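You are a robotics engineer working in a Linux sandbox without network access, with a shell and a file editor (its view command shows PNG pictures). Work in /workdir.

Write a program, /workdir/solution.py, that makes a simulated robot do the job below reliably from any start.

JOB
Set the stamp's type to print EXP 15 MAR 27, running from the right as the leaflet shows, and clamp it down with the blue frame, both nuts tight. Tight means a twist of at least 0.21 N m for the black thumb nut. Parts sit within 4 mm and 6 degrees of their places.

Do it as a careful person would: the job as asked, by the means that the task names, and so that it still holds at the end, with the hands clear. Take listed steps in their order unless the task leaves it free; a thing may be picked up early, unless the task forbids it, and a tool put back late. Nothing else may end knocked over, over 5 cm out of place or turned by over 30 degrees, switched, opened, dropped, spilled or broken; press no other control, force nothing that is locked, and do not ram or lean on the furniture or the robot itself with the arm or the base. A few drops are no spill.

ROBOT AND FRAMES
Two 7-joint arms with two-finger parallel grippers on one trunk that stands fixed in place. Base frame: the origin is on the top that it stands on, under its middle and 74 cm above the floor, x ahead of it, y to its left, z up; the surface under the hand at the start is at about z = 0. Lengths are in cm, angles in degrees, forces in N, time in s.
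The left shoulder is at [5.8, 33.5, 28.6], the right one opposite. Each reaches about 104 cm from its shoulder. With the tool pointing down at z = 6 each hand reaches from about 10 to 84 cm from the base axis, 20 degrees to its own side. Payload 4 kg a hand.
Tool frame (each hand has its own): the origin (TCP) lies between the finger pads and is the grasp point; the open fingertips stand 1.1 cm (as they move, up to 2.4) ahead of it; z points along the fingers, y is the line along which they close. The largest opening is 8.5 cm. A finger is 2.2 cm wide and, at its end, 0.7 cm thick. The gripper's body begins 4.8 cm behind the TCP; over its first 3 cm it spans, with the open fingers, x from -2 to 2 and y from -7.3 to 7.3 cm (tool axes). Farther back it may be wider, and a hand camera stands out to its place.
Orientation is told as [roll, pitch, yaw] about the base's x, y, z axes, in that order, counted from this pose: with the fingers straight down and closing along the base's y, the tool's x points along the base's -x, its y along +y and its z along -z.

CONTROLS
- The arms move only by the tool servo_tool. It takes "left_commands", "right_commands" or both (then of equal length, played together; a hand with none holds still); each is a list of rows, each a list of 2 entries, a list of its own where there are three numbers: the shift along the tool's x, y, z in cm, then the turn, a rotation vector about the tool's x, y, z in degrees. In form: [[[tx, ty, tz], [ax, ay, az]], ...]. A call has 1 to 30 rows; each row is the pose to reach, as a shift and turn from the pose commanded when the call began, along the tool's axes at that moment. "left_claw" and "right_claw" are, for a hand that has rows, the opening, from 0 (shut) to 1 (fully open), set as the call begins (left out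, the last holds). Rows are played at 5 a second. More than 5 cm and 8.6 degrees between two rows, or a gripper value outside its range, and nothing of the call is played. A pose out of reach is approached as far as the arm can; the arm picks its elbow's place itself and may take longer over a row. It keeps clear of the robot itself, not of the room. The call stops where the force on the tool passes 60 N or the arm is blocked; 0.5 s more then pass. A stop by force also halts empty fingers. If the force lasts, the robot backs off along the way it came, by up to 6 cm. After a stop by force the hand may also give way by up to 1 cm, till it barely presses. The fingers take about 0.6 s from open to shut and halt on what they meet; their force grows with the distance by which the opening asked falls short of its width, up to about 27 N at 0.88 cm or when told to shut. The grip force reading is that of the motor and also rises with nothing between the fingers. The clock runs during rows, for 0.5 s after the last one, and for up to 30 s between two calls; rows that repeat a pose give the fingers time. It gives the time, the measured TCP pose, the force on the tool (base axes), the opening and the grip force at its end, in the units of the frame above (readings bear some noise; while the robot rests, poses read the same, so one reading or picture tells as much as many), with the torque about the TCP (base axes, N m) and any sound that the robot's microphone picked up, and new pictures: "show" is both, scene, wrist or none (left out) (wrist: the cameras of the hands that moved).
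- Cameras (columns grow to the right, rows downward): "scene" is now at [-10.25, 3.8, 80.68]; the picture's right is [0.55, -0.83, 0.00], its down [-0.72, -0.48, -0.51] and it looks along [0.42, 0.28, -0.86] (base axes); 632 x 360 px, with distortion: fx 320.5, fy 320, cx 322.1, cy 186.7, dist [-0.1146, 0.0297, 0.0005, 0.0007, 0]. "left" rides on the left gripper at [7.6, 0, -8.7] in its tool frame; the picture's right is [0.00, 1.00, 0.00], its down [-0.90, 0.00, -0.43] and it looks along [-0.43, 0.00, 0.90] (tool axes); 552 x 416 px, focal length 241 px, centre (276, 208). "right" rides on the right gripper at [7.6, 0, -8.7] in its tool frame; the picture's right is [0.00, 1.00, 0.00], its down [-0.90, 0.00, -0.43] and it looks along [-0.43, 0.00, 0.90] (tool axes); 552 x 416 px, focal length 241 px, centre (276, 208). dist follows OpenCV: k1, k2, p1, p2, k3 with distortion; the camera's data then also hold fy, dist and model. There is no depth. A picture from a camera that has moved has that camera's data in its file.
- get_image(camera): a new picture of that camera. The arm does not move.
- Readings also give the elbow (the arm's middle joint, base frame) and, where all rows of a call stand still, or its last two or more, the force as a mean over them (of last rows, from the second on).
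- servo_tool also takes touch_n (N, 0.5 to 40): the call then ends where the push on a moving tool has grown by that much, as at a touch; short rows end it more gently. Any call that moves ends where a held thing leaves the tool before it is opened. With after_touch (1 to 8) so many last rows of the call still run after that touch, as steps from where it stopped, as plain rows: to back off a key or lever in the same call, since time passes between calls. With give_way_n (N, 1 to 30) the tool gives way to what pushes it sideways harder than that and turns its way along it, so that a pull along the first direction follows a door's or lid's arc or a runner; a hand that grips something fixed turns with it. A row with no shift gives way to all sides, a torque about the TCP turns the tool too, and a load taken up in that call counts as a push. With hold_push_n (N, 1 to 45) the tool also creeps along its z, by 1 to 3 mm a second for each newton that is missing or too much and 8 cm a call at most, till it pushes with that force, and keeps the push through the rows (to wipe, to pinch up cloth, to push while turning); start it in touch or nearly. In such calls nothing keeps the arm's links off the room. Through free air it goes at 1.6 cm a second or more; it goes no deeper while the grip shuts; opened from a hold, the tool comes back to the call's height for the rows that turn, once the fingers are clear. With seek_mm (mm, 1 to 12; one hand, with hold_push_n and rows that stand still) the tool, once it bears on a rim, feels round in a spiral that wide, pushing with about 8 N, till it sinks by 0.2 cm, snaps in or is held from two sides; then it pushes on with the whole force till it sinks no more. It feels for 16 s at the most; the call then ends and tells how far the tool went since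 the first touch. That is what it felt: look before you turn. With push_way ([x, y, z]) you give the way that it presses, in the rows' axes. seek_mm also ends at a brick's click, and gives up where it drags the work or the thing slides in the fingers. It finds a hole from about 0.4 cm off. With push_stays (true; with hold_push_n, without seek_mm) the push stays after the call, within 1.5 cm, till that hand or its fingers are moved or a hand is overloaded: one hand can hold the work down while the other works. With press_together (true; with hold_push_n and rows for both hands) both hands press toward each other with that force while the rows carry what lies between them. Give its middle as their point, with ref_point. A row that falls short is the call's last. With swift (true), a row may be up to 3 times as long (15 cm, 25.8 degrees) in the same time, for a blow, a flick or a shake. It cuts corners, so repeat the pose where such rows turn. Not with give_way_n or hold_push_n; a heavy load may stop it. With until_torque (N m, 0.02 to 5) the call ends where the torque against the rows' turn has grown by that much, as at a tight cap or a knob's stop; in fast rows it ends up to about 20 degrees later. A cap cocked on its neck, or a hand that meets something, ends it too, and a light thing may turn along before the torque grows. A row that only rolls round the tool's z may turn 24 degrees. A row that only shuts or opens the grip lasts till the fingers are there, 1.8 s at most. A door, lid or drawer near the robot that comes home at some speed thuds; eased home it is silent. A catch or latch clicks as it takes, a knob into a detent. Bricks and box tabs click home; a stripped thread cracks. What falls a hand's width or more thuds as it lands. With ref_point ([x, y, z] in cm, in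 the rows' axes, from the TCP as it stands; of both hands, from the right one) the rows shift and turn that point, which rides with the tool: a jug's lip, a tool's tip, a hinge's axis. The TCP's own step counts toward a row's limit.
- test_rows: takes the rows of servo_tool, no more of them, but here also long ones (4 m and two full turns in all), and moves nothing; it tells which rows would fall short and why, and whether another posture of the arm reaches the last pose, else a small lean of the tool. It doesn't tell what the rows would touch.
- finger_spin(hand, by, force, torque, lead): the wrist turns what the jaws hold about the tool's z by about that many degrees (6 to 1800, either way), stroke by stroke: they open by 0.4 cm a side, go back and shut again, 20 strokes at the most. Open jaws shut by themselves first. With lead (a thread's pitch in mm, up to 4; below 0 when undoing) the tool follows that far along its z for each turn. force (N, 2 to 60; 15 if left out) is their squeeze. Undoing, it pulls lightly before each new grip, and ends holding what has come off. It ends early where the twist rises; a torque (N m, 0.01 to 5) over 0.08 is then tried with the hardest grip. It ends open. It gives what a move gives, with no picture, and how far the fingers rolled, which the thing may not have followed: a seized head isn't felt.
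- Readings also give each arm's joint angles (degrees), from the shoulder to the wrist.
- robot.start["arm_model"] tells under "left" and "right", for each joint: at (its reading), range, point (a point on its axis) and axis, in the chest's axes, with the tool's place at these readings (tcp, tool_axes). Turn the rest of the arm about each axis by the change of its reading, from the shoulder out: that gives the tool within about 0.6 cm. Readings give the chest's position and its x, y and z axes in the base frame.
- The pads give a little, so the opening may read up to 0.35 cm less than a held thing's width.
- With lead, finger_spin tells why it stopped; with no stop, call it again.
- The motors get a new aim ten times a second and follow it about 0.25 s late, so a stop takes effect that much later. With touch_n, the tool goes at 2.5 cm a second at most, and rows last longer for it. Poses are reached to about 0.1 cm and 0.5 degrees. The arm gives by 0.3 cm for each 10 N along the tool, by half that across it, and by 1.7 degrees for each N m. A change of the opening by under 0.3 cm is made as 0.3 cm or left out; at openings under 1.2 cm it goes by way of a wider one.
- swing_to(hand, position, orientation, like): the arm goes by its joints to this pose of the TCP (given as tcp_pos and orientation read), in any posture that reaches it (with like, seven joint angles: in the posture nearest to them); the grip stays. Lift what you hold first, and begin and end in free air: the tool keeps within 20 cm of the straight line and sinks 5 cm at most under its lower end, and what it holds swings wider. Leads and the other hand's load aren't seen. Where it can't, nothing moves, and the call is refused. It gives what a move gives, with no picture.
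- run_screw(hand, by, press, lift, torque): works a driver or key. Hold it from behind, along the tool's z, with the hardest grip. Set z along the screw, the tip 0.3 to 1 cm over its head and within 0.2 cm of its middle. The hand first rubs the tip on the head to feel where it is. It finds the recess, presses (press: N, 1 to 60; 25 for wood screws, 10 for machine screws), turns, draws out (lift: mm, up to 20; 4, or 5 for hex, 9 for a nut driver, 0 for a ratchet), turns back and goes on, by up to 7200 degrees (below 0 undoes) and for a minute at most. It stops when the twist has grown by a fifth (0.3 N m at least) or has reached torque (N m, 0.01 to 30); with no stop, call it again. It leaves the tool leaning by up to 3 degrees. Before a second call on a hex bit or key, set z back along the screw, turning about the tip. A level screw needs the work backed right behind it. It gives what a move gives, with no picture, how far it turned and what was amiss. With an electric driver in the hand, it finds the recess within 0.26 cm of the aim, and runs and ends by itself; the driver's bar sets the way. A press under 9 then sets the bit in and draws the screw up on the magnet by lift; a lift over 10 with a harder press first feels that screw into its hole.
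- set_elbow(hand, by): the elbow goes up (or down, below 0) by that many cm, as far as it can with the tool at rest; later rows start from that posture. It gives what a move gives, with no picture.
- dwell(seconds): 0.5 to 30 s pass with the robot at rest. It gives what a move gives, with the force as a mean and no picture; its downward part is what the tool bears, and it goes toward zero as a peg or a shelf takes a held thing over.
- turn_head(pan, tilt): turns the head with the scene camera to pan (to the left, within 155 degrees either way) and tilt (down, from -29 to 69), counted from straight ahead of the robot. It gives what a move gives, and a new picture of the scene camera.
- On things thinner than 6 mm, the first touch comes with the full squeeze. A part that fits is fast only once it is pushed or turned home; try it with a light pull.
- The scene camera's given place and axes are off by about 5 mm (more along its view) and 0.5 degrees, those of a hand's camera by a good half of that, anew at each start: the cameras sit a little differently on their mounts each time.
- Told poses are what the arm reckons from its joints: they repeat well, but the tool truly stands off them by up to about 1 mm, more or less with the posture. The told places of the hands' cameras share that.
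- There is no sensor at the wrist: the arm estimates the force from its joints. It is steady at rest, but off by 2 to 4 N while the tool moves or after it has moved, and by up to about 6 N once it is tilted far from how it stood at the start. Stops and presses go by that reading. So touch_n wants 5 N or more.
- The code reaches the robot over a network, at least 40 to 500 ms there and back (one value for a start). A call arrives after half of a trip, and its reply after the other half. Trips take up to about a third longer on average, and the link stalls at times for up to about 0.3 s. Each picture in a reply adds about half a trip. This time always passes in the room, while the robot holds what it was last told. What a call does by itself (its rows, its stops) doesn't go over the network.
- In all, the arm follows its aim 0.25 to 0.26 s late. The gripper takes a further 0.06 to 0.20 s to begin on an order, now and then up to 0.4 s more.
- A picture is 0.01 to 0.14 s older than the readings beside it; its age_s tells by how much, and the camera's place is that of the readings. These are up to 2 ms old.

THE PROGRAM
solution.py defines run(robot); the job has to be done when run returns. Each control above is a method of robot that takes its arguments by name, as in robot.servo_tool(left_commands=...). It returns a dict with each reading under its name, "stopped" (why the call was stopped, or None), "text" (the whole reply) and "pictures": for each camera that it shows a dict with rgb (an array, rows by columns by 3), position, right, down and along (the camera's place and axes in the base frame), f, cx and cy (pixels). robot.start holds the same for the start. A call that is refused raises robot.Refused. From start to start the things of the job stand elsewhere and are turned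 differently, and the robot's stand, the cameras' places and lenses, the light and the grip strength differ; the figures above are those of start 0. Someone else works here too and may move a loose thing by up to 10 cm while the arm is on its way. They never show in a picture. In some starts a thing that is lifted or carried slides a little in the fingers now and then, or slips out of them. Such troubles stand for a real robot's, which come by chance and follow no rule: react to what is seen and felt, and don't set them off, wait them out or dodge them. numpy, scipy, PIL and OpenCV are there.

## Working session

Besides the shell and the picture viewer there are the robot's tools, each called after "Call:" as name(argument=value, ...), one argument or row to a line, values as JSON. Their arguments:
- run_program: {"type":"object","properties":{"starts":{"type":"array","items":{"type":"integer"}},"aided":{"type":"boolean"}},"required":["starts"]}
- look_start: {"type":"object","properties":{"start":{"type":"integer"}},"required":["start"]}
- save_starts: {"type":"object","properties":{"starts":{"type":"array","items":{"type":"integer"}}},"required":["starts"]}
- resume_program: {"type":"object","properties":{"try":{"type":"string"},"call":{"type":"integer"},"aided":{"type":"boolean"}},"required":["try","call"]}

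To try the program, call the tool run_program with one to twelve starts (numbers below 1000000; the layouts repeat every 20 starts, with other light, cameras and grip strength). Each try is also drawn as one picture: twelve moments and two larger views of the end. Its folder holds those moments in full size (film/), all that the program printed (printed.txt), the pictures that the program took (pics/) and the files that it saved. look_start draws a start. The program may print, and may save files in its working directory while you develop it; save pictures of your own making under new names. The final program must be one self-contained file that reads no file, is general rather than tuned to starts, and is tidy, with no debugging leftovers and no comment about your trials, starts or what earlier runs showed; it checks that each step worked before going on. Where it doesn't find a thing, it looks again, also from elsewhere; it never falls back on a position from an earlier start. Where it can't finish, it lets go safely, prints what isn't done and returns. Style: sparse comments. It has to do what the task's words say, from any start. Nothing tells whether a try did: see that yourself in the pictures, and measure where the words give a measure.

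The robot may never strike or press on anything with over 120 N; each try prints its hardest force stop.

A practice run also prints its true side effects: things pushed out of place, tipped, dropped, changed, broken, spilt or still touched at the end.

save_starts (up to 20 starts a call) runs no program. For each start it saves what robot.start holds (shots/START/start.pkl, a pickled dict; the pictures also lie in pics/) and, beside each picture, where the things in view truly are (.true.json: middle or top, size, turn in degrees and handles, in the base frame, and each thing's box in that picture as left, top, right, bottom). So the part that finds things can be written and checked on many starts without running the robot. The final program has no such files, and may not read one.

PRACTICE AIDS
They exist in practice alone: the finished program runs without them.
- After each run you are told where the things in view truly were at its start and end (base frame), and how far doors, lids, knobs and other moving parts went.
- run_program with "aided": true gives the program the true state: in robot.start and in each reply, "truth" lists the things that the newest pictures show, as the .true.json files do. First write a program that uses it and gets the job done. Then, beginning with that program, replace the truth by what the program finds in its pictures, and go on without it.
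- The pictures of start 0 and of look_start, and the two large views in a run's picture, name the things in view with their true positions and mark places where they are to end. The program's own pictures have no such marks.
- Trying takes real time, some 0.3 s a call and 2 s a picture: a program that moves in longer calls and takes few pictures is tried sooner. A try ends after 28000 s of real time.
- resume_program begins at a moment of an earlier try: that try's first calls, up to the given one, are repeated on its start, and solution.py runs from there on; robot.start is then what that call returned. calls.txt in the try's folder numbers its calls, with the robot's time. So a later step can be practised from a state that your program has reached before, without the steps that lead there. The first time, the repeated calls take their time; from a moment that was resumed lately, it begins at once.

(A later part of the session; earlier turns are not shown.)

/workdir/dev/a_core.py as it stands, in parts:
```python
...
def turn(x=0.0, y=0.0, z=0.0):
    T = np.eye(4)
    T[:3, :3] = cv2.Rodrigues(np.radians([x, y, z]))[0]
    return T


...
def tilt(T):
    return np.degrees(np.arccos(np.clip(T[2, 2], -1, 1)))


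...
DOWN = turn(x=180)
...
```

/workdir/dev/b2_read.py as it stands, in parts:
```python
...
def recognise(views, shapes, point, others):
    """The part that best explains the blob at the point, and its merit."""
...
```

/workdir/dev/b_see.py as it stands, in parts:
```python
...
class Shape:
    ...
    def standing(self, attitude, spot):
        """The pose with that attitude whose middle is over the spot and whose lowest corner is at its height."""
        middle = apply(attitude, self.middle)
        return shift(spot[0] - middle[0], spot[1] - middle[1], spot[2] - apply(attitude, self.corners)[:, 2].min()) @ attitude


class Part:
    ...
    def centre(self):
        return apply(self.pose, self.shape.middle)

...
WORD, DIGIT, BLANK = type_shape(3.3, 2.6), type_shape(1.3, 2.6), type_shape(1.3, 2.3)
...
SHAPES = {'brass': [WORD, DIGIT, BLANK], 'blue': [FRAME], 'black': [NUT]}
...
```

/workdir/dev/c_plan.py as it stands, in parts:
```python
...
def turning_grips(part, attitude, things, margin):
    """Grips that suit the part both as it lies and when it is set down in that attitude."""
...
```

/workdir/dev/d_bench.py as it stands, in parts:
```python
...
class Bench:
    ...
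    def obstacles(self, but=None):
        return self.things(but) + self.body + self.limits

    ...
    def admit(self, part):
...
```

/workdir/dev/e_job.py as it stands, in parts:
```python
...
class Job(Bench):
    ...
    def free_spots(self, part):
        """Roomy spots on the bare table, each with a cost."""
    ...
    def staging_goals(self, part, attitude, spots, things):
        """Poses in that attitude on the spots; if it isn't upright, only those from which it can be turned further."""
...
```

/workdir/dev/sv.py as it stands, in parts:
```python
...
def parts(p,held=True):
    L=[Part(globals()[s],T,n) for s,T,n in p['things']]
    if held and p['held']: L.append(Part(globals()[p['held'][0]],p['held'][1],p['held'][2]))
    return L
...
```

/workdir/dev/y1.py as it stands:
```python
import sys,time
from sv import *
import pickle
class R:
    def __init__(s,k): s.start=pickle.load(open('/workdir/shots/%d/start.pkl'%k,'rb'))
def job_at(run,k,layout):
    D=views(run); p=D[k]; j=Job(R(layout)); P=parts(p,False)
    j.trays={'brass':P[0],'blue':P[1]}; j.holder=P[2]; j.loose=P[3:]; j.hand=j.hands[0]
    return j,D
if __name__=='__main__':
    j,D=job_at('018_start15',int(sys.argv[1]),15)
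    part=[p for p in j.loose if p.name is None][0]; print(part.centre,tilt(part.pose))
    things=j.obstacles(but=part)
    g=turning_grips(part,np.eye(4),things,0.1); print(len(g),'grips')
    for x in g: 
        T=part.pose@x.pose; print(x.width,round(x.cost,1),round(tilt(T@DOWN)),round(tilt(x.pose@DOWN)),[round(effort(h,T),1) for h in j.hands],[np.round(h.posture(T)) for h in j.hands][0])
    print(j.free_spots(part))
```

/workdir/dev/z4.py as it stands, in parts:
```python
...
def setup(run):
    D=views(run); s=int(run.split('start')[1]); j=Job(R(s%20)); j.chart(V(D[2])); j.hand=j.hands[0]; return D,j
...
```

Call:
run_program(
  starts=[302,303,307,309,311,312,314,316],
  aided=true,
)

```text
start 302: the program ran to its end; ended at 760 s after 255 calls; force stops 0; side effects: none; picture: runs/027_start302/film.png
truly, at the start (base frame, cm): type holder middle [25.0, 5.8, 2.4], turned -90.0 degrees; expiry type middle [34.1, 32.3, 2.0], turned -91.0 degrees; blank type middle [22.5, 32.5, 1.8], turned -91.0 degrees; one type middle [28.3, 30.0, 2.0], turned -91.0 degrees; five type middle [22.6, 38.0, 2.0], turned -91.0 degrees; march type middle [34.0, 25.9, 2.0], turned -91.0 degrees; two type middle [28.2, 25.2, 2.0], turned -91.0 degrees; seven type middle [28.5, 39.6, 2.0], turned -91.0 degrees; clamp frame middle [24.7, -15.8, 2.1], turned 0.0 degrees; black thumb nut middle [20.2, -22.5, 1.3], turned 180.0 degrees; black thumb nut middle [29.2, -22.5, 1.3], turned 180.0 degrees; date stamp leaflet middle [53.8, 12.6, 13.3], turned -100.0 degrees; clamp tray middle [24.7, -18.3, 0.9], turned -90.0 degrees; april type middle [34.2, 38.7, 2.0], turned -91.0 degrees; four type middle [28.4, 34.8, 2.0], turned -91.0 degrees; type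 tray middle [28.3, 32.4, 0.6], turned -91.0 degrees
truly, at the end (base frame, cm): type holder middle [24.9, 5.8, 2.4], turned -90.0 degrees; expiry type middle [25.0, 0.8, 2.8], turned -90.0 degrees; blank type middle [25.0, 3.1, 2.6], turned -90.0 degrees; one type middle [24.9, 4.4, 2.8], turned -90.0 degrees; five type middle [24.9, 5.7, 2.8], turned -90.0 degrees; march type middle [25.0, 8.0, 2.8], turned -90.0 degrees; two type middle [24.9, 10.3, 2.8], turned -90.0 degrees; seven type middle [24.9, 11.6, 2.8], turned -90.0 degrees; clamp frame middle [25.0, 5.7, 2.8], turned -90.0 degrees; black thumb nut middle [25.0, -4.2, 3.8], turned 170.0 degrees; black thumb nut middle [24.9, 15.8, 3.8], turned -163.0 degrees
Done: the type is set for EXP 15 MAR 27 and clamped, both nuts tight.

start 303: the program ran to its end; ended at 823 s after 252 calls; force stops 0; side effects: none; picture: runs/027_start303/film.png
truly, at the start (base frame, cm): type holder middle [25.0, 5.8, 2.4], turned -90.0 degrees; expiry type middle [32.8, 31.3, 2.0], turned -90.0 degrees; blank type middle [21.2, 31.3, 1.8], turned -90.0 degrees; one type middle [27.0, 28.9, 2.0], turned -90.0 degrees; five type middle [21.2, 36.8, 2.0], turned -90.0 degrees; march type middle [32.8, 24.9, 2.0], turned -90.0 degrees; two type middle [27.0, 24.1, 2.0], turned -90.0 degrees; seven type middle [27.0, 38.5, 2.0], turned -90.0 degrees; clamp frame middle [21.8, -15.1, 2.1], turned 7.0 degrees; black thumb nut middle [18.2, -22.3, 1.3], turned -173.0 degrees; black thumb nut middle [27.1, -21.2, 1.3], turned -173.0 degrees; date stamp leaflet middle [51.0, 1.7, 13.3], turned -90.0 degrees; april type middle [32.8, 37.7, 2.0], turned -90.0 degrees; clamp tray middle [22.1, -17.6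, 0.9], turned -83.0 degrees; four type middle [27.0, 33.7, 2.0], turned -90.0 degrees; type tray middle [27.0, 31.3, 0.6], turned -90.0 degrees
truly, at the end (base frame, cm): type holder middle [24.9, 5.8, 2.4], turned -90.0 degrees; expiry type middle [24.9, 0.8, 2.8], turned -90.0 degrees; blank type middle [25.0, 3.1, 2.6], turned -90.0 degrees; one type middle [25.0, 4.4, 2.8], turned -90.0 degrees; five type middle [25.0, 5.7, 2.8], turned -90.0 degrees; march type middle [25.0, 8.0, 2.8], turned -90.0 degrees; two type middle [25.0, 10.3, 2.8], turned -90.0 degrees; seven type middle [24.9, 11.6, 2.8], turned -90.0 degrees; clamp frame middle [25.0, 5.8, 2.8], turned -90.0 degrees; black thumb nut middle [24.9, -4.2, 3.8], turned 177.0 degrees; black thumb nut middle [24.9, 15.8, 3.8], turned 152.0 degrees
Done: the type is set for EXP 15 MAR 27 and clamped, both nuts tight.

start 307: the program ran to its end; ended at 1000 s after 393 calls; force stops 0; side effects: none; picture: runs/027_start307/film.png
truly, at the start (base frame, cm): type holder middle [25.0, 5.8, 2.4], turned -90.0 degrees; expiry type middle [35.3, 32.6, 2.0], turned -88.0 degrees; blank type middle [23.7, 32.2, 1.8], turned -88.0 degrees; one type middle [29.6, 30.0, 2.0], turned -88.0 degrees; five type middle [23.4, 37.7, 2.0], turned -88.0 degrees; march type middle [35.5, 26.2, 2.0], turned -88.0 degrees; two type middle [29.8, 25.2, 2.0], turned -88.0 degrees; seven type middle [29.2, 39.6, 2.0], turned -88.0 degrees; clamp frame middle [22.2, -16.5, 2.1], turned -2.0 degrees; black thumb nut middle [17.4, -23.1, 1.3], turned 178.0 degrees; black thumb nut middle [26.4, -23.4, 1.3], turned 178.0 degrees; date stamp leaflet middle [56.6, 13.4, 13.3], turned -86.0 degrees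; april type middle [35.0, 39.0, 2.0], turned -88.0 degrees; clamp tray middle [22.1, -19.0, 0.9], turned -92.0 degrees; four type middle [29.4, 34.8, 2.0], turned -88.0 degrees; type tray middle [29.5, 32.4, 0.6], turned -88.0 degrees
truly, at the end (base frame, cm): type holder middle [24.9, 5.8, 2.4], turned -89.0 degrees; expiry type middle [24.9, 0.8, 2.8], turned -89.0 degrees; march type middle [24.9, 8.0, 2.8], turned -90.0 degrees; two type middle [24.9, 10.3, 2.8], turned -90.0 degrees; seven type middle [24.8, 11.6, 2.8], turned -90.0 degrees; clamp frame middle [24.9, 5.8, 2.8], turned -89.0 degrees; black thumb nut middle [25.0, -4.2, 3.8], turned 180.0 degrees; black thumb nut middle [24.8, 15.8, 3.8], turned -180.0 degrees
Done: the type is set for EXP 15 MAR 27 and clamped, both nuts tight.

start 309: the program ran to its end; ended at 752 s after 258 calls; force stops 0; side effects: none; picture: runs/027_start309/film.png
truly, at the start (base frame, cm): type holder middle [25.0, -4.2, 2.4], turned -90.0 degrees; expiry type middle [35.1, 23.7, 2.0], turned -81.0 degrees; blank type middle [23.7, 21.8, 1.8], turned -81.0 degrees; one type middle [29.8, 20.4, 2.0], turned -81.0 degrees; five type middle [22.8, 27.3, 2.0], turned -81.0 degrees; march type middle [36.1, 17.4, 2.0], turned -81.0 degrees; two type middle [30.6, 15.7, 2.0], turned -81.0 degrees; seven type middle [28.2, 29.9, 2.0], turned -81.0 degrees; clamp frame middle [27.8, -25.6, 2.1], turned -1.0 degrees; black thumb nut middle [23.3, -32.2, 1.3], turned 179.0 degrees; black thumb nut middle [32.3, -32.3, 1.3], turned 179.0 degrees; date stamp leaflet middle [57.1, 1.2, 13.3], turned -87.0 degrees; april type middle [34.1, 30.0, 2.0], turned -81.0 degrees; four type middle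 [29.0, 25.1, 2.0], turned -81.0 degrees; type tray middle [29.4, 22.8, 0.6], turned -81.0 degrees; eight type middle [24.6, 16.4, 2.0], turned -81.0 degrees
truly, at the end (base frame, cm): type holder middle [25.0, -4.2, 2.4], turned -90.0 degrees; expiry type middle [24.9, -9.2, 2.8], turned -90.0 degrees; blank type middle [24.9, -6.9, 2.6], turned -90.0 degrees; one type middle [24.9, -5.6, 2.8], turned -90.0 degrees; five type middle [24.9, -4.3, 2.8], turned -90.0 degrees; march type middle [24.9, -2.0, 2.8], turned -90.0 degrees; two type middle [25.0, 0.3, 2.8], turned -90.0 degrees; seven type middle [24.9, 1.6, 2.8], turned -90.0 degrees; clamp frame middle [24.9, -4.3, 2.8], turned -90.0 degrees; black thumb nut middle [25.0, -14.2, 3.8], turned 133.0 degrees; black thumb nut middle [24.9, 5.8, 3.8], turned 159.0 degrees
Done: the type is set for EXP 15 MAR 27 and clamped, both nuts tight.

start 311: the program ran to its end; ended at 411 s after 262 calls; force stops 0; side effects: none; picture: runs/027_start311/film.png
truly, at the start (base frame, cm): type holder middle [25.0, -4.2, 2.4], turned -90.0 degrees; expiry type middle [32.8, 21.3, 2.0], turned -90.0 degrees; blank type middle [21.2, 21.3, 1.8], turned -90.0 degrees; one type middle [27.0, 18.9, 2.0], turned -90.0 degrees; five type middle [21.2, 26.8, 2.0], turned -90.0 degrees; march type middle [32.8, 14.9, 2.0], turned -90.0 degrees; two type middle [27.0, 14.1, 2.0], turned -90.0 degrees; seven type middle [27.0, 28.5, 2.0], turned -90.0 degrees; clamp frame middle [30.0, -25.7, 2.1], turned 0.0 degrees; black thumb nut middle [25.5, -32.4, 1.3], turned 180.0 degrees; black thumb nut middle [34.5, -32.4, 1.3], turned -180.0 degrees; date stamp leaflet middle [52.5, 7.1, 13.3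], turned -94.0 degrees; clamp tray middle [30.0, -28.2, 0.9], turned -90.0 degrees; april type middle [32.8, 27.7, 2.0], turned -90.0 degrees; four type middle [27.0, 23.7, 2.0], turned -90.0 degrees; type tray middle [27.0, 21.3, 0.6], turned -90.0 degrees
truly, at the end (base frame, cm): type holder middle [25.0, -4.2, 2.4], turned -90.0 degrees; expiry type middle [28.5, 17.5, 1.6], turned -134.0 degrees; blank type middle [21.2, 21.3, 1.8], turned -90.0 degrees; one type middle [25.9, 19.2, 2.0], turned -97.0 degrees; five type middle [21.2, 26.8, 2.0], turned -90.0 degrees; march type middle [32.8, 14.8, 2.0], turned -90.0 degrees; two type middle [27.0, 14.1, 2.0], turned -90.0 degrees; seven type middle [27.0, 28.5, 2.0], turned -90.0 degrees; clamp frame middle [30.0, -25.7, 2.1], turned 0.0 degrees; black thumb nut middle [25.5, -32.4, 1.3], turned 180.0 degrees; black thumb nut middle [34.5, -32.4, 1.3], turned -180.0 degrees
Stopped at setting the type: it went wrong too often. Not done: setting the type, laying the frame on, putting the right nut on, tightening the right nut, putting the left nut on, tightening the left nut, checking the stamp, tidying the spare type.

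start 312: the program ran to its end; ended at 955 s after 375 calls; force stops 0; side effects: none; picture: runs/027_start312/film.png
truly, at the start (base frame, cm): type holder middle [25.0, 5.8, 2.4], turned -90.0 degrees; expiry type middle [32.8, 31.3, 2.0], turned -90.0 degrees; blank type middle [21.2, 31.3, 1.8], turned -90.0 degrees; one type middle [27.0, 28.9, 2.0], turned -90.0 degrees; five type middle [21.2, 36.8, 2.0], turned -90.0 degrees; march type middle [32.8, 24.9, 2.0], turned -90.0 degrees; two type middle [27.0, 24.1, 2.0], turned -90.0 degrees; seven type middle [27.0, 38.5, 2.0], turned -90.0 degrees; clamp frame middle [25.0, -16.6, 2.1], turned 12.0 degrees; black thumb nut middle [22.0, -24.1, 1.3], turned -168.0 degrees; black thumb nut middle [30.8, -22.2, 1.3], turned -168.0 degrees; april type middle [32.8, 37.7, 2.0], turned -90.0 degrees; date stamp leaflet middle [56.7, -6.4, 13.3], turned -93.0 degrees; four type middle [27.0, 33.7, 2.0], turned -90.0 degrees; type tray middle [27.0, 31.3, 0.6], turned -90.0 degrees; clamp tray middle [25.5, -19.0, 0.9], turned -78.0 degrees
truly, at the end (base frame, cm): type holder middle [24.9, 5.7, 2.4], turned -89.0 degrees; expiry type middle [24.9, 0.7, 2.8], turned -89.0 degrees; blank type middle [25.0, 3.0, 2.6], turned -89.0 degrees; one type middle [24.9, 4.3, 2.8], turned -89.0 degrees; five type middle [24.9, 5.6, 2.8], turned -89.0 degrees; march type middle [24.9, 7.9, 2.8], turned -89.0 degrees; two type middle [24.8, 10.2, 2.8], turned -89.0 degrees; seven type middle [24.9, 11.6, 2.8], turned -90.0 degrees; clamp frame middle [25.0, 5.7, 2.8], turned 91.0 degrees; black thumb nut middle [24.8, 15.7, 3.8], turned -118.0 degrees; black thumb nut middle [25.0, -4.3, 3.8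], turned 135.0 degrees
Done: the type is set for EXP 15 MAR 27 and clamped, both nuts tight.

start 314: the program ran to its end; ended at 800 s after 258 calls; force stops 0; side effects: none; picture: runs/027_start314/film.png
truly, at the start (base frame, cm): type holder middle [25.0, -4.2, 2.4], turned -90.0 degrees; expiry type middle [34.6, 21.4, 2.0], turned -92.0 degrees; blank type middle [23.1, 21.8, 1.8], turned -92.0 degrees; one type middle [28.8, 19.2, 2.0], turned -92.0 degrees; five type middle [23.3, 27.3, 2.0], turned -92.0 degrees; march type middle [34.4, 15.0, 2.0], turned -92.0 degrees; two type middle [28.6, 14.4, 2.0], turned -92.0 degrees; seven type middle [29.1, 28.8, 2.0], turned -92.0 degrees; clamp frame middle [25.9, -26.4, 2.1], turned -2.0 degrees; black thumb nut middle [21.1, -32.9, 1.3], turned 178.0 degrees; black thumb nut middle [30.1, -33.3, 1.3], turned 178.0 degrees; date stamp leaflet middle [56.0, 4.8, 13.3], turned -93.0 degrees; clamp tray middle [25.8, -28.9, 0.9], turned -92.0 degrees; april type middle [34.9, 27.8, 2.0], turned -92.0 degrees; four type middle [28.9, 24.0, 2.0], turned -92.0 degrees; type tray middle [28.9, 21.6, 0.6], turned -92.0 degrees
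truly, at the end (base frame, cm): type holder middle [25.0, -4.2, 2.4], turned -90.0 degrees; expiry type middle [24.9, -9.2, 2.8], turned -90.0 degrees; blank type middle [25.0, -6.9, 2.6], turned -90.0 degrees; one type middle [25.0, -5.6, 2.8], turned -90.0 degrees; five type middle [25.0, -4.3, 2.8], turned -90.0 degrees; march type middle [25.0, -2.0, 2.8], turned -90.0 degrees; two type middle [24.9, 0.3, 2.8], turned -90.0 degrees; seven type middle [24.9, 1.6, 2.8], turned -90.0 degrees; clamp frame middle [24.9, -4.3, 2.8], turned -90.0 degrees; black thumb nut middle [25.0, -14.2, 3.8], turned 168.0 degrees; black thumb nut middle [24.9, 5.8, 3.8], turned 177.0 degrees
Done: the type is set for EXP 15 MAR 27 and clamped, both nuts tight.

start 316: the program ran to its end; ended at 844 s after 295 calls; force stops 0; side effects: none; picture: runs/027_start316/film.png
truly, at the start (base frame, cm): type holder middle [25.0, -14.2, 2.4], turned -90.0 degrees; expiry type middle [32.8, 11.3, 2.0], turned -90.0 degrees; blank type middle [21.2, 11.3, 1.8], turned -90.0 degrees; one type middle [27.0, 8.9, 2.0], turned -90.0 degrees; five type middle [21.2, 16.8, 2.0], turned -90.0 degrees; march type middle [32.8, 4.9, 2.0], turned -90.0 degrees; two type middle [27.0, 4.1, 2.0], turned -90.0 degrees; seven type middle [27.0, 18.5, 2.0], turned -90.0 degrees; clamp frame middle [26.7, -36.1, 2.1], turned -5.0 degrees; black thumb nut middle [21.6, -42.4, 1.3], turned 175.0 degrees; black thumb nut middle [30.6, -43.1, 1.3], turned 175.0 degrees; date stamp leaflet middle [52.7, -7.8, 13.3], turned -87.0 degrees; clamp tray middle [26.5, -38.6, 0.9], turned -95.0 degrees; april type middle [32.8, 17.7, 2.0], turned -90.0 degrees; four type middle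 [27.0, 13.7, 2.0], turned -90.0 degrees; type tray middle [27.0, 11.3, 0.6], turned -90.0 degrees
truly, at the end (base frame, cm): type holder middle [25.0, -14.2, 2.4], turned -90.0 degrees; expiry type middle [25.0, -19.2, 2.8], turned -90.0 degrees; blank type middle [25.0, -16.9, 2.6], turned -90.0 degrees; one type middle [25.0, -15.6, 2.8], turned -90.0 degrees; five type middle [25.0, -14.3, 2.8], turned -90.0 degrees; march type middle [25.0, -12.0, 2.8], turned -90.0 degrees; two type middle [25.0, -9.7, 2.8], turned -90.0 degrees; seven type middle [25.0, -8.4, 2.8], turned -90.0 degrees; clamp frame middle [25.0, -14.2, 2.8], turned 90.0 degrees; black thumb nut middle [25.0, -24.2, 3.8], turned 173.0 degrees; black thumb nut middle [25.0, -4.2, 3.8], turned -62.0 degrees
Done: the type is set for EXP 15 MAR 27 and clamped, both nuts tight.
```

```bash
cd /workdir/dev; python sm.py 027; grep -n -v '^#' ../runs/027_start311/log.txt | cut -c1-170 | sed -n 18,110p
```

```text
027_start302 real 1065 hold 0.64 conf 0.98 {} 5:lean6/6 7:lean6/6
027_start303 real 1113 hold 0.58 conf 0.94 {} 5:lean3/3 7:lean9/9
027_start307 real 1289 hold 0.47 conf 0.58 {'blank': 2, 'right nut': 2} EXP:SLIP[35 32 7] EXP:mishap blank:SLIP[24 13 7] blank:mishap blank:insp1.00 blank:lean8/8 blank:mishap blank:insp1.00 blank:lean30/60 blank:mishap blank:insp0.98 blank:insp1.01x2 blank:lean30/60 1:mishap 5:lean6/6
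027_start309 real 1064 hold 0.54 conf 0.98 {} 
027_start311  real 477 hold 0.88 conf 0.33 {} EXP:SLIP[32 21 7] EXP:mishap EXP:SLIP[30 13 7] EXP:mishap EXP:insp0.65 EXP:lean38/30 EXP:mishap EXP:insp1.12x2 EXP:insp1.11 EXP:insp1.12 EXP:insp1.13 EXP:insp1.11 EXP:insp1.12x2 EXP:insp1.13x2 EXP:insp1.12x2 EXP:insp1.13x2 EXP:insp1.12x3
027_start312 real 1306 hold 0.71 conf 0.98 {'blank': 2, '5': 3} blank:SLIP[24 5 7] blank:mishap blank:insp1.10 blank:lean41/8 5:lean3/3 5:SLIP[24 6 7] 5:mishap 5:insp1.03 5:lean3/3 5:lean57/45 5:short 7:lean9/9 left nut:insp0.99
027_start314 real 1052 hold 0.64 conf 0.98 {} 
027_start316 real 1204 hold 0.54 conf 1.02 {'blank': 2} blank:mishap blank:lean8/8 right nut:lean12/12
26:  T eight type [21.2, 15.8, 2.0] -90.0 0
29:  * found holder [24.97 -4.22 -0.03] -90.03 (0.11 0.11 0.14 0.17 0.17 0.17 0.85 0.85 0.85 0.85 0.85 0.85)
30:  * STEP setting the type
31:  * STEP type EXP
34:  * tray brass [26.46 20.95 0.60] 179.98 0.50 0.88
35:  * blob [27.04 28.55 1.80] 3.79 (7 [26.97 28.48 1.90] -89.77 0.00) 1.40
36:  * blob [27.03 23.63 1.80] 3.88 (4 [26.97 23.67 1.90] -89.82 0.00) 1.31
37:  * blob [32.77 21.10 1.80] 9.61 (EXP [32.75 21.27 1.90] -89.88 0.00) 1.18
38:  * blob [27.06 18.79 1.80] 4.86 (1 [26.98 18.87 1.90] -91.56 0.00) 1.40
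39:  * blob [21.22 26.79 1.80] 4.23 (5 [21.19 26.77 1.90] -87.49 0.00) 1.19
40:  * blob [21.24 21.23 1.80] 4.63 (blank [21.19 21.27 1.75] 91.68 0.00) 1.08
41:  * blob [32.74 14.66 1.80] 11.45 (MAR [32.75 14.87 1.90] -90.35 0.00) 1.16
42:  * blob [27.10 13.80 1.80] 6.34 (2 [26.96 14.06 1.90] -92.47 0.00) 1.08
43:  * blob [21.11 15.64 1.80] 5.64 (8 [21.17 15.76 1.90] -90.15 0.00) 1.17
44:  * plan EXP right lean 0.00 0.00 width 1.60 4.40 cost 0
47:  * confirm EXP EXP [32.81 21.28 1.90] [0.06 0.01 0.00] 0.46 1.16
53:  * gripped 1.59 1.60 -0.01 0.01
55:  T expiry type [32.2, 21.3, 2.0] -92.0 0
56:  * SLIP EXP [32.73 21.27 7.30]
57:  * mishap
60:  * tray brass [27.00 21.67 0.60] -179.86 0.69 0.97
61:  * confirm 7 7 [27.01 28.47 1.90] [0.03 -0.00 0.00] 2.41 1.44
62:  * confirm 4 4 [27.00 23.68 1.90] [0.03 0.01 0.00] 0.02 1.37
63:  * confirm 1 1 [27.00 18.87 1.90] [0.02 -0.00 0.00] 2.30 1.39
64:  * confirm 5 5 [21.20 26.77 1.90] [0.01 0.01 0.00] 0.29 1.19
65:  * confirm blank blank [21.20 21.27 1.75] [0.01 0.00 0.00] 0.45 1.06
66:  * confirm MAR MAR [32.81 14.90 1.90] [0.06 0.03 0.00] 0.88 1.11
67:  * confirm 2 2 [27.01 14.07 1.90] [0.05 0.01 0.00] 2.35 1.26
68:  * confirm 8 8 [21.18 15.77 1.90] [0.00 0.01 0.00] 1.61 1.08
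69:  * blob [32.92 27.68 1.80] 8.76 (APR [32.79 27.68 1.90] -89.95 0.00) 1.22
70:  * blob [32.23 21.14 1.80] 9.65 (EXP [32.16 21.25 1.90] -91.19 0.00) 1.25
71:  * plan EXP right lean 0.00 0.00 width 1.60 4.40 cost 0
74:  * confirm EXP EXP [32.16 21.27 1.90] [-0.00 0.02 0.00] 0.48 1.17
79:  * gripped 1.59 1.60 -0.01 0.01
81:  T expiry type [32.2, 21.3, 7.4] -92.0 0
83:  T expiry type [28.5, 17.5, 1.6] -134.0 102
84:  T one type [25.9, 19.2, 2.0] -97.0 0
85:  T march type [32.8, 14.8, 2.0] -90.0 0
86:  * SLIP EXP [30.25 13.33 7.34]
87:  * mishap
90:  * holder [24.98 -4.24 -0.06] -90.05 0.88
91:  * line ()
94:  * tray brass [27.64 20.95 0.60] -179.81 0.73 0.62
95:  * confirm 4 4 [26.99 23.68 1.90] [-0.02 -0.00 0.00] 0.09 1.28
96:  * confirm 1 None [27.02 18.94 1.90] [0.02 0.07 0.00] 20.32 0.33
97:  * confirm 5 5 [21.20 26.76 1.90] [-0.00 -0.01 0.00] 1.87 1.27
98:  * confirm blank blank [21.21 21.26 1.75] [0.01 -0.01 0.00] 2.77 1.06
99:  * confirm MAR MAR [32.89 14.83 1.90] [0.08 -0.07 0.00] 1.20 1.13
100:  * confirm 2 2 [26.98 14.08 1.90] [-0.03 0.01 0.00] 1.41 1.21
101:  * confirm 8 8 [21.16 15.78 1.90] [-0.01 0.01 0.00] 0.28 1.15
102:  * blob [27.43 18.38 1.80] 16.64 (None [28.19 17.79 1.65] -99.54 102.09) 0.66
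109:  * inspect 3 (None [28.47 18.51 2.76] 151.98 152.86) 0.65
110:  * plan None right lean 38.10 30.00 width 2.20 3.60 cost 2.94
113:  * confirm None None [28.26 17.93 2.76] [-0.21 -0.58 0.00] 4.65 0.69
114:  * mishap
117:  * tray brass [27.66 20.99 0.60] 179.92 0.64 0.81
118:  * confirm 7 7 [26.99 28.49 1.90] [-0.02 0.01 0.00] 2.57 1.46
119:  * confirm 4 4 [26.99 23.69 1.90] [0.00 0.02 0.00] 2.48 1.20
120:  * confirm 5 5 [21.21 26.78 1.90] [0.01 0.02 0.00] 0.54 1.25
121:  * confirm blank blank [21.20 21.29 1.75] [-0.01 0.03 0.00] 4.45 1.08
122:  * confirm MAR MAR [32.85 14.84 1.90] [-0.04 0.01 0.00] 0.59 1.15
123:  * confirm 2 2 [27.01 14.10 1.90] [0.03 0.02 0.00] 0.49 1.19
124:  * confirm 8 8 [21.20 15.78 1.90] [0.04 0.01 0.00] 0.79 1.13
125:  * blob [28.47 17.44 1.80] 11.33 (None [28.57 17.44 1.65] -134.58 102.09) 1.08
126:  * blob [25.94 19.10 1.80] 4.96 (1 [25.89 19.23 1.90] -96.33 0.00) 1.35
133:  * inspect 3 (None [28.55 17.45 1.65] -134.40 102.09) 1.12
134:  * snatch [28.55 17.45 0.60]
137:  * tray brass [27.07 21.46 0.60] -90.33 0.73 0.75
138:  * confirm 4 4 [26.98 23.71 1.90] [-0.00 0.01 0.00] 2.48 1.29
139:  * confirm 5 5 [21.20 26.79 1.90] [-0.01 0.01 0.00] 0.31 1.25
140:  * confirm blank blank [21.21 21.29 1.75] [0.01 -0.00 0.00] 0.98 1.10
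141:  * confirm MAR MAR [32.86 14.84 1.90] [0.02 0.00 0.00] 0.29 1.14
142:  * confirm 2 2 [27.01 14.08 1.90] [0.00 -0.01 0.00] 0.16 1.27
143:  * confirm 8 8 [21.20 15.79 1.90] [-0.00 0.00 0.00] 0.78 1.12
144:  * confirm 1 1 [25.90 19.22 1.90] [0.01 -0.00 0.00] 1.12 1.41
145:  * blob [28.43 17.41 1.80] 11.28 (None [28.54 17.46 1.65] -134.12 102.09) 1.06
152:  * inspect 3 (None [28.54 17.45 1.65] -134.33 102.09) 1.12
153:  * snatch [28.54 17.45 0.60]
156:  * tray brass [27.05 21.44 0.60] -90.27 0.69 0.72
157:  * confirm 4 4 [26.97 23.69 1.90] [-0.02 -0.01 0.00] 0.19 1.32
158:  * confirm 5 5 [21.18 26.78 1.90] [-0.02 -0.00 0.00] 0.02 1.24
159:  * confirm blank blank [21.18 21.27 1.75] [-0.03 -0.02 0.00] 1.07 1.10
160:  * confirm MAR MAR [32.83 14.83 1.90] [-0.03 -0.00 0.00] 0.59 1.15
161:  * confirm 2 2 [26.97 14.08 1.90] [-0.04 -0.00 0.00] 4.57 1.24
162:  * confirm 8 8 [21.17 15.78 1.90] [-0.03 -0.01 0.00] 0.43 1.17
163:  * confirm 1 1 [25.88 19.22 1.90] [-0.02 -0.00 0.00] 0.53 1.41
164:  * blob [28.43 17.44 1.80] 11.61 (None [28.53 17.45 1.65] -134.15 102.09) 1.06
171:  * inspect 3 (None [28.56 17.45 1.65] -134.35 102.09) 1.11
172:  * snatch [28.56 17.45 0.60]
175:  * tray brass [27.10 21.45 0.60] -90.30 0.75 0.72
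176:  * confirm 4 4 [27.00 23.69 1.90] [0.03 0.00 0.00] 0.92 1.28
177:  * confirm 5 5 [21.21 26.77 1.90] [0.03 -0.01 0.00] 0.26 1.26
178:  * confirm blank blank [21.22 21.27 1.75] [0.04 0.00 0.00] 0.60 1.06
```

```bash
cd /workdir/dev; cat sv.py; cat crops.py; cat z7.py
```

```text
# sv.py run k1 k2 ... [-h half] : overlay views
import sys,pickle,glob
from lib import *
def views(run):
    d=glob.glob('/workdir/runs/%s*'%run)[0]; D=pickle.load(open(d+'/views.pkl','rb'))
    for p in D: p['rgb']=cv2.imdecode(p['png'],1)
    return D
def parts(p,held=True):
    L=[Part(globals()[s],T,n) for s,T,n in p['things']]
    if held and p['held']: L.append(Part(globals()[p['held'][0]],p['held'][1],p['held'][2]))
    return L
if __name__=='__main__':
    a=sys.argv[1:]; raw='raw' in a; a=[x for x in a if x!='raw']
    D=views(a[0]); ks=list(map(int,a[1:])); sc=2 if len(ks)<5 else 1
    ims=[cv2.resize(overlay(V(D[k]),[] if raw else parts(D[k]),sc),(552*sc,416*sc)) for k in ks]
    for k,im in zip(ks,ims): cv2.putText(im,str(k),(5,20),0,.7,(255,0,0),2)
    c=min(len(ims),2 if sc==2 else 3)
    while len(ims)%c: ims.append(ims[0]*0)
    cv2.imwrite('/tmp/v.png',np.vstack([np.hstack(ims[i:i+c]) for i in range(0,len(ims),c)])[...,::-1])
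# crops.py run name k... : crops round a truth thing, raw + layer
from sv import *
run,name,mat=sys.argv[1:4]; D=views(run); ims=[]
for k in map(int,sys.argv[4:]):
    p=D[k]; v=V(p); t=p['truth'][[n for n in p['truth'] if n.startswith(name)][0]]
    c=v.project(np.array(t['centre'])).astype(int); h=70 if mat!='blue' else 200
    cr=lambda im: cv2.resize(np.pad(im,((h,h),(h,h),(0,0)))[max(0,c[1]):max(0,c[1])+2*h,max(0,c[0]):max(0,c[0])+2*h],(240,240),interpolation=cv2.INTER_CUBIC)
    ims.append(np.vstack([cr(p['rgb']),cr(np.repeat((v.layers[mat]*255).astype(np.uint8)[...,None],3,2))]))
cv2.imwrite('/tmp/v.png',np.hstack(ims)[...,::-1])
# type recognition on the first tray view of each run
from z4 import *
import lib
res=[]
lib.note=lambda *a:None
for d in sorted(glob.glob('/workdir/runs/02[2-9]_*'))[int(sys.argv[1])::2]:
    run=d.split('/')[-1]; L=open(d+'/log.txt').read().split('\n'); import re
    k=[int(m[1]) for l in L[:next(i for i,l in enumerate(L) if '* blob' in l)] for m in [re.search(r'LOOK(\d+)',l)] if m][-1]
    D,j=setup(run); P=parts(D[k+1],False); j.trays={'brass':P[0],'blue':P[1]}; j.holder=P[2]
    dbt=j.take_stock(V(D[k]),'brass'); T=D[k]['truth']
    N={'EXP':'expiry','blank':'blank','1':'one','5':'five','MAR':'march','2':'two','7':'seven','APR':'april','4':'four','8':'eight'}
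    e=[np.linalg.norm(p.centre[:2]-T[N[p.name]+' type']['centre'][:2]) for p in j.loose if N[p.name]+' type' in T]
    print(run,len(j.loose),len(dbt),'%.2f'%max(e),end=' | ')
```

```bash
cd /workdir/dev; cat z4.py; cat lib.py; grep -n LOOK ../runs/027_start311/log.txt | cut -c1-60,150-200 | head -20; python sv.py 027_start311 14 15; python -c "
import cv2; im=cv2.imread('/tmp/v.png'); cv2.imwrite('/tmp/v.png',cv2.resize(im,None,fx=.55,fy=.55,interpolation=cv2.INTER_AREA))"
```

```text
from y1 import *
def fr(x,y,z,yaw,roll,pitch=0): return Part(FRAME,shift(x,y,z)@turn(z=yaw)@turn(y=pitch)@turn(x=roll)@shift(z=-.25),'frame')
def setup(run):
    D=views(run); s=int(run.split('start')[1]); j=Job(R(s%20)); j.chart(V(D[2])); j.hand=j.hands[0]; return D,j
if __name__=='__main__':
  for run in sys.argv[1:]:
    D,j=setup(run); seen=[]
    # frames as they were inspected
    import re
    L=open('/workdir/runs/%s/log.txt'%run).read().split('\n'); k=0; cases=[]
    for l in L:
        m=re.search(r'LOOK(\d+)',l)
        if m: k=int(m[1])
        m=re.search(r'inspect (\d) \(None \[(.*)\] (\S+) (\S+)\) (\S+)',l)
        if m and float(m[5])>.62 and any(t[0]=='FRAME' for t in D[min(k+1,len(D)-1)]['things'])+1 and sum(t[0] in('WORD','DIGIT','BLANK') and t[1][2,3]>1.2 for t in D[k]['things'])>=7:
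            c=np.array(m[2].split(),float)
            if all(np.linalg.norm(c-o)>.4 for o in seen): seen.append(c); cases.append((k,int(m[1]),c))
    for k,n,c in cases:
        P=parts(D[k],False); j.trays={'brass':P[0],'blue':P[1]}; j.holder=P[2]; j.fitted=P[3:10]; j.loose=[p for p in P[10:] if p.shape is not FRAME]
        part,merit=recognise([V(D[i]) for i in range(k-n+1,k+1)],[FRAME],c,j.things())
        if part is None: continue
        j.admit(part); t=time.time()
        goals=[(j.holder.pose @ shift(z=FRAME_SEAT + 0.6) @ turn(z=yaw),0) for yaw in (0, 180)]
        a=next(plans(j.hands,j.hand,part,top_grips(FRAME),goals,j.obstacles(but=part)),None) if tilt(part.pose)<30 else None
        b=next(j.restaging_plans(part),None)
        f=lambda p:p and (p.hand.name,apply(p.grip.pose,[0,0,tip_length(p.grip.width)]).round(2),round(p.grip.width,1),p.goal[:2,3].round(0))
        print(run,k,part.centre.round(1),'roll %.0f pitch %.0f'%(np.degrees(np.arcsin(part.pose[2,1])),np.degrees(np.arcsin(part.pose[2,0]))),'%.2f'%merit,'| direct',f(a),'| rescue',f(b),'%.1fs'%(time.time()-t))
        if not a and not b:
            j.loose.remove(part); j.travel=lambda *a:False; j.drag(part)
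import numpy as np, itertools, os
def note(*a): print(*a)
for f in ('a_core','b_see','b2_read','c_plan','d_bench','e_job'):
    if os.path.exists('/workdir/dev/%s.py'%f): exec(open('/workdir/dev/%s.py'%f).read())
from dat import *
import dat
np.set_printoptions(precision=3,suppress=True,linewidth=170)
def V(p): return View(p,p['C'],p.get('pose'),p.get('opening'))
def TT(t): return shift(t['centre'][0],t['centre'][1],t['foot_top_z'][0])@turn(z=t['yaw'])
def overlay(v,items,sc=3,half=None,gam=.7):
    im=(255*(cv2.resize(v.rgb,None,fx=sc,fy=sc,interpolation=cv2.INTER_CUBIC).clip(0,255)/255)**gam).astype(np.uint8)
    for part in items:
        if not len(part.shape.edges): continue
        e=apply(part.pose,part.shape.edges); ok=~part.hides(e.mean(1),v.eye)
        for a,b in np.clip((v.project(e[ok])+.5)*sc-.5,-9999,9999): cv2.line(im,tuple(((a*.75+b*.25)*16).astype(int)),tuple(((a*.25+b*.75)*16).astype(int)),(0,255,0),1,cv2.LINE_AA,4)
    if half:
        c=(v.project(items[0].centre)*sc).astype(int); h=half*sc
        im=np.pad(im,((h,h),(h,h),(0,0)))[max(c[1],0):max(c[1],0)+2*h,max(c[0],0):max(c[0],0)+2*h].copy()
    return im
def padcal(p,M):
    v=View(p,M); best=(0,None)
    for d in sorted(itertools.product((0,-.35,.35),repeat=3),key=lambda d:np.abs(d).sum()):
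        G,q=fit_edges([v],Part(PADS,shift(*d)),(.3,)*6,(10,6,4,3,2,1.5),pivot=M[:3,3])
        if q>.6: G,q=fit_edges([v],Part(PADS,shift(*G.pose[:3,3])),(.3,)*6,(4,3,2,1.5,1.5),pivot=M[:3,3])
        if q>best[0]: best=(q,G.pose)
        if q>.78: break
    return inv(best[1])@M
def load(s):
    D=dat.load(s)
    for n in('left','right'):
        p=[p for p in D if p['cam']==n][0]; M=padcal(p,p['M'])
        for p in D:
            if p['cam']==n: p['C']=p['pose']@M
    return D
def shape_of(k):
    k=k.split()[0]
    return WORD if k in('expiry','march','april') else BLANK if k=='blank' else NUT if k.startswith('nut') else DIGIT
28:#11 30s servo r [21.95, -5.27, 15.83] [-0.1, -10.0, -120.
33:#14 35s servo r [26.08, 19.55, 15.63] [-0.1, -10.0, -120.
46:#18 43s servo r [32.83, 21.28, 8.7] [0.0, -0.2, -89.9] F[
59:#27 56s servo r [32.27, 20.56, 15.65] [0.3, -10.0, -119.9
73:#31 61s servo r [32.1, 21.24, 8.76] [0.0, 0.1, -91.3] F[1
89:#40 75s servo r [24.39, -5.28, 15.1] [0.2, -9.9, -119.9] 
93:#43 78s servo r [29.85, 12.57, 15.67] [0.2, -9.9, -119.9]
104:#46 82s servo r [26.26, 16.33, 11.67] [0.2, -9.9, -119.9
106:#49 85s servo r [33.47, 16.8, 10.93] [0.0, -10.0, -119.9
108:#52 88s servo r [23.05, 22.8, 11.02] [0.0, -10.0, -119.9
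112:#56 99s servo r [28.5, 16.97, 8.71] [16.3, 35.1, -12.7] 
116:#59 106s servo r [28.05, 17.75, 15.69] [0.1, -9.8, -120.
128:#62 110s servo r [27.3, 15.45, 11.68] [0.1, -9.8, -120.0
130:#65 113s servo r [34.45, 15.82, 10.97] [0.1, -9.8, -120.
132:#68 116s servo r [24.08, 21.8, 10.93] [0.1, -9.8, -120.0
136:#71 127s servo r [28.09, 16.72, 15.65] [0.1, -9.8, -120.
147:#74 131s servo r [27.24, 15.4, 11.65] [0.1, -9.8, -120.0
149:#77 134s servo r [34.42, 15.78, 10.98] [0.1, -9.8, -120.
151:#80 137s servo r [23.98, 21.81, 10.99] [0.1, -9.8, -120.
155:#83 142s servo r [28.06, 16.67, 15.68] [0.1, -9.8, -120.
```

View /tmp/v.png

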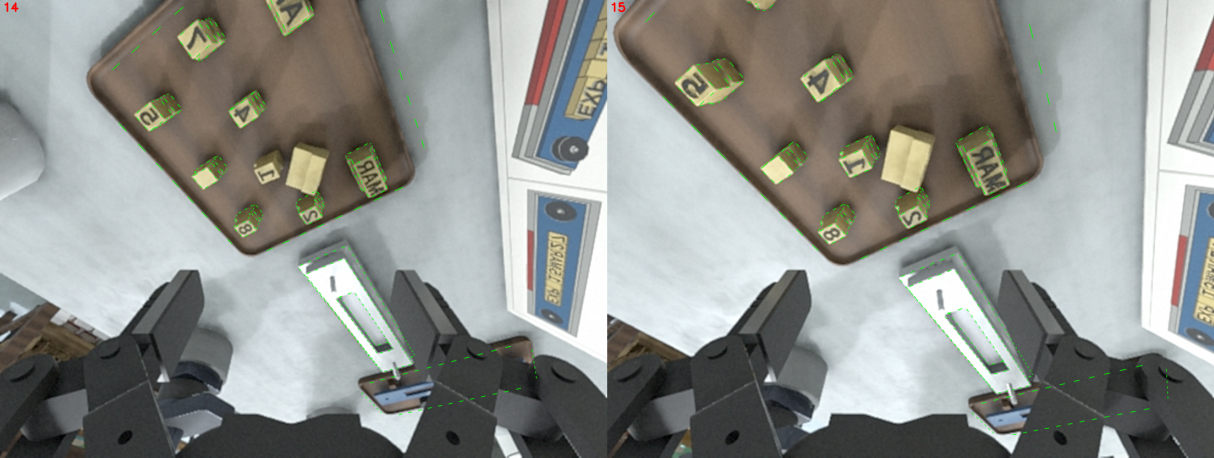

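```bash
cd /workdir/dev; cat y1.py | head -30; cat > z14.py <<'E'
from z4 import *
D,j=setup('027_start311'); k=18
P=parts(D[k],False); j.trays={'brass':P[0],'blue':P[1]}; j.holder=P[2]; j.loose=P[3:]; j.hand=j.hands[1]
print([(p.name,p.centre.round(1)) for p in j.loose])
part,merit=recognise([V(D[i]) for i in (15,16,17)],SHAPES['brass'],np.array([28.47,17.44,1.8]),j.things())
j.admit(part); print(part.centre,tilt(part.pose),part.pose.round(2),part.shape is WORD)
shape, things, spots = part.shape, j.obstacles(but=part), j.free_spots(part)
lying = [rest @ turn(z=yaw) for rest in shape.rests[1:] for yaw in ((0, 180) if tilt(rest) < 150 else (0,))]
for margin in (0.1,-0.15,-0.35,-9):
    for a in shape.rests[:1]+lying:
        g=turning_grips(part,a,things,margin)
        print(margin,a[2,:3].round(1),len(g),g and len(j.staging_goals(part,a,spots,things)),set(x.width for x in g))
E
python z14.py
```

```text
import sys,time
from sv import *
import pickle
class R:
    def __init__(s,k): s.start=pickle.load(open('/workdir/shots/%d/start.pkl'%k,'rb'))
def job_at(run,k,layout):
    D=views(run); p=D[k]; j=Job(R(layout)); P=parts(p,False)
    j.trays={'brass':P[0],'blue':P[1]}; j.holder=P[2]; j.loose=P[3:]; j.hand=j.hands[0]
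    return j,D
if __name__=='__main__':
    j,D=job_at('018_start15',int(sys.argv[1]),15)
    part=[p for p in j.loose if p.name is None][0]; print(part.centre,tilt(part.pose))
    things=j.obstacles(but=part)
    g=turning_grips(part,np.eye(4),things,0.1); print(len(g),'grips')
    for x in g: 
        T=part.pose@x.pose; print(x.width,round(x.cost,1),round(tilt(T@DOWN)),round(tilt(x.pose@DOWN)),[round(effort(h,T),1) for h in j.hands],[np.round(h.posture(T)) for h in j.hands][0])
    print(j.free_spots(part))
[('APR', array([32.8, 27.7,  1.9])), ('7', array([27. , 28.5,  1.9])), ('4', array([27. , 23.7,  1.9])), ('5', array([21.2, 26.8,  1.9])), ('blank', array([21.2, 21.3,  1.8])), ('MAR', array([32.8, 14.8,  1.9])), ('2', array([27. , 14.1,  1.9])), ('8', array([21.2, 15.8,  1.9])), ('1', array([25.9, 19.2,  1.9]))]
[28.549 17.453  1.655] 102.0947570770121 [[-0.7  -0.15 -0.7  29.46]
 [-0.71  0.15  0.68 16.56]
 [ 0.    0.98 -0.21  1.93]
 [ 0.    0.    0.    1.  ]] True
0.1 [0. 0. 1.] 0 [] set()
0.1 [-1.  0.  0.] 0 [] set()
0.1 [1. 0. 0.] 0 [] set()
0.1 [ 0.   1.  -0.2] 6 0 {np.float64(3.3)}
0.1 [ 0.  -1.  -0.2] 0 [] set()
0.1 [ 0.  0. -1.] 0 [] set()
-0.15 [0. 0. 1.] 0 [] set()
-0.15 [-1.  0.  0.] 0 [] set()
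-0.15 [1. 0. 0.] 0 [] set()
-0.15 [ 0.   1.  -0.2] 10 0 {np.float64(3.3)}
-0.15 [ 0.  -1.  -0.2] 0 [] set()
-0.15 [ 0.  0. -1.] 0 [] set()
-0.35 [0. 0. 1.] 0 [] set()
-0.35 [-1.  0.  0.] 1 33 {np.float64(2.6)}
-0.35 [1. 0. 0.] 0 [] set()
-0.35 [ 0.   1.  -0.2] 14 0 {np.float64(3.3)}
-0.35 [ 0.  -1.  -0.2] 0 [] set()
-0.35 [ 0.  0. -1.] 0 [] set()
-9 [0. 0. 1.] 1 120 {np.float64(3.3)}
-9 [-1.  0.  0.] 5 33 {np.float64(2.6)}
-9 [1. 0. 0.] 6 33 {np.float64(2.6)}
-9 [ 0.   1.  -0.2] 49 0 {np.float64(2.6), np.float64(3.3)}
-9 [ 0.  -1.  -0.2] 0 [] set()
-9 [ 0.  0. -1.] 12 67 {np.float64(3.3)}
```

```bash
cd /workdir/dev; for f in a_core b_see b2_read c_plan d_bench e_job; do cp $f.py /tmp/$f.v4; done; cat ed.py; cat > z15.py <<'E'
from z4 import *
for nm in ('WORD','DIGIT','BLANK','NUT'):
    shape=globals()[nm]
    for i,a in enumerate(shape.rests):
        row=[]
        for b in shape.rests:
            g=turning_grips(Part(shape,shape.standing(a,(0,0,0))),b,[],0.1)
            row.append('%3d/%-3d'%(len(g),sum(tilt(b@x.pose@DOWN)<55 for x in g)))
        print(nm,i,*row)
E
python z15.py
```

```text
def sub(f,a,b):
    f='/workdir/dev/'+f
    s=open(f).read(); assert s.count(a)==1,(f,a,s.count(a)); open(f,'w').write(s.replace(a,b))
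def between(f,a,b,new):
    f='/workdir/dev/'+f
    s=open(f).read(); assert s.count(a)==1,(f,a,s.count(a)); i=s.index(a); j=s.index(b,i+1) if b else len(s); open(f,'w').write(s[:i]+new+s[j:])
WORD 0  88/84   12/10    2/1     0/0  
WORD 1  11/10   76/71    4/4     6/5  
WORD 2   2/1     5/4    55/52    9/8  
WORD 3   0/0     6/5     9/7    60/56 
DIGIT 0  88/84    6/5     2/1     0/0  
DIGIT 1   6/5    77/72    0/0     6/5  
DIGIT 2   2/1     0/0    55/52    9/8  
DIGIT 3   0/0     6/5     9/7    60/56 
BLANK 0  88/84    6/5     2/1     0/0  
BLANK 1   6/5    67/62    0/0     6/5  
BLANK 2   2/1     0/0    56/54   10/9  
BLANK 3   0/0     6/5    10/9    60/56 
NUT 0 120/112   6/5     0/0  
NUT 1   6/5    60/56    3/3  
NUT 2   0/0     5/4    96/96 
```

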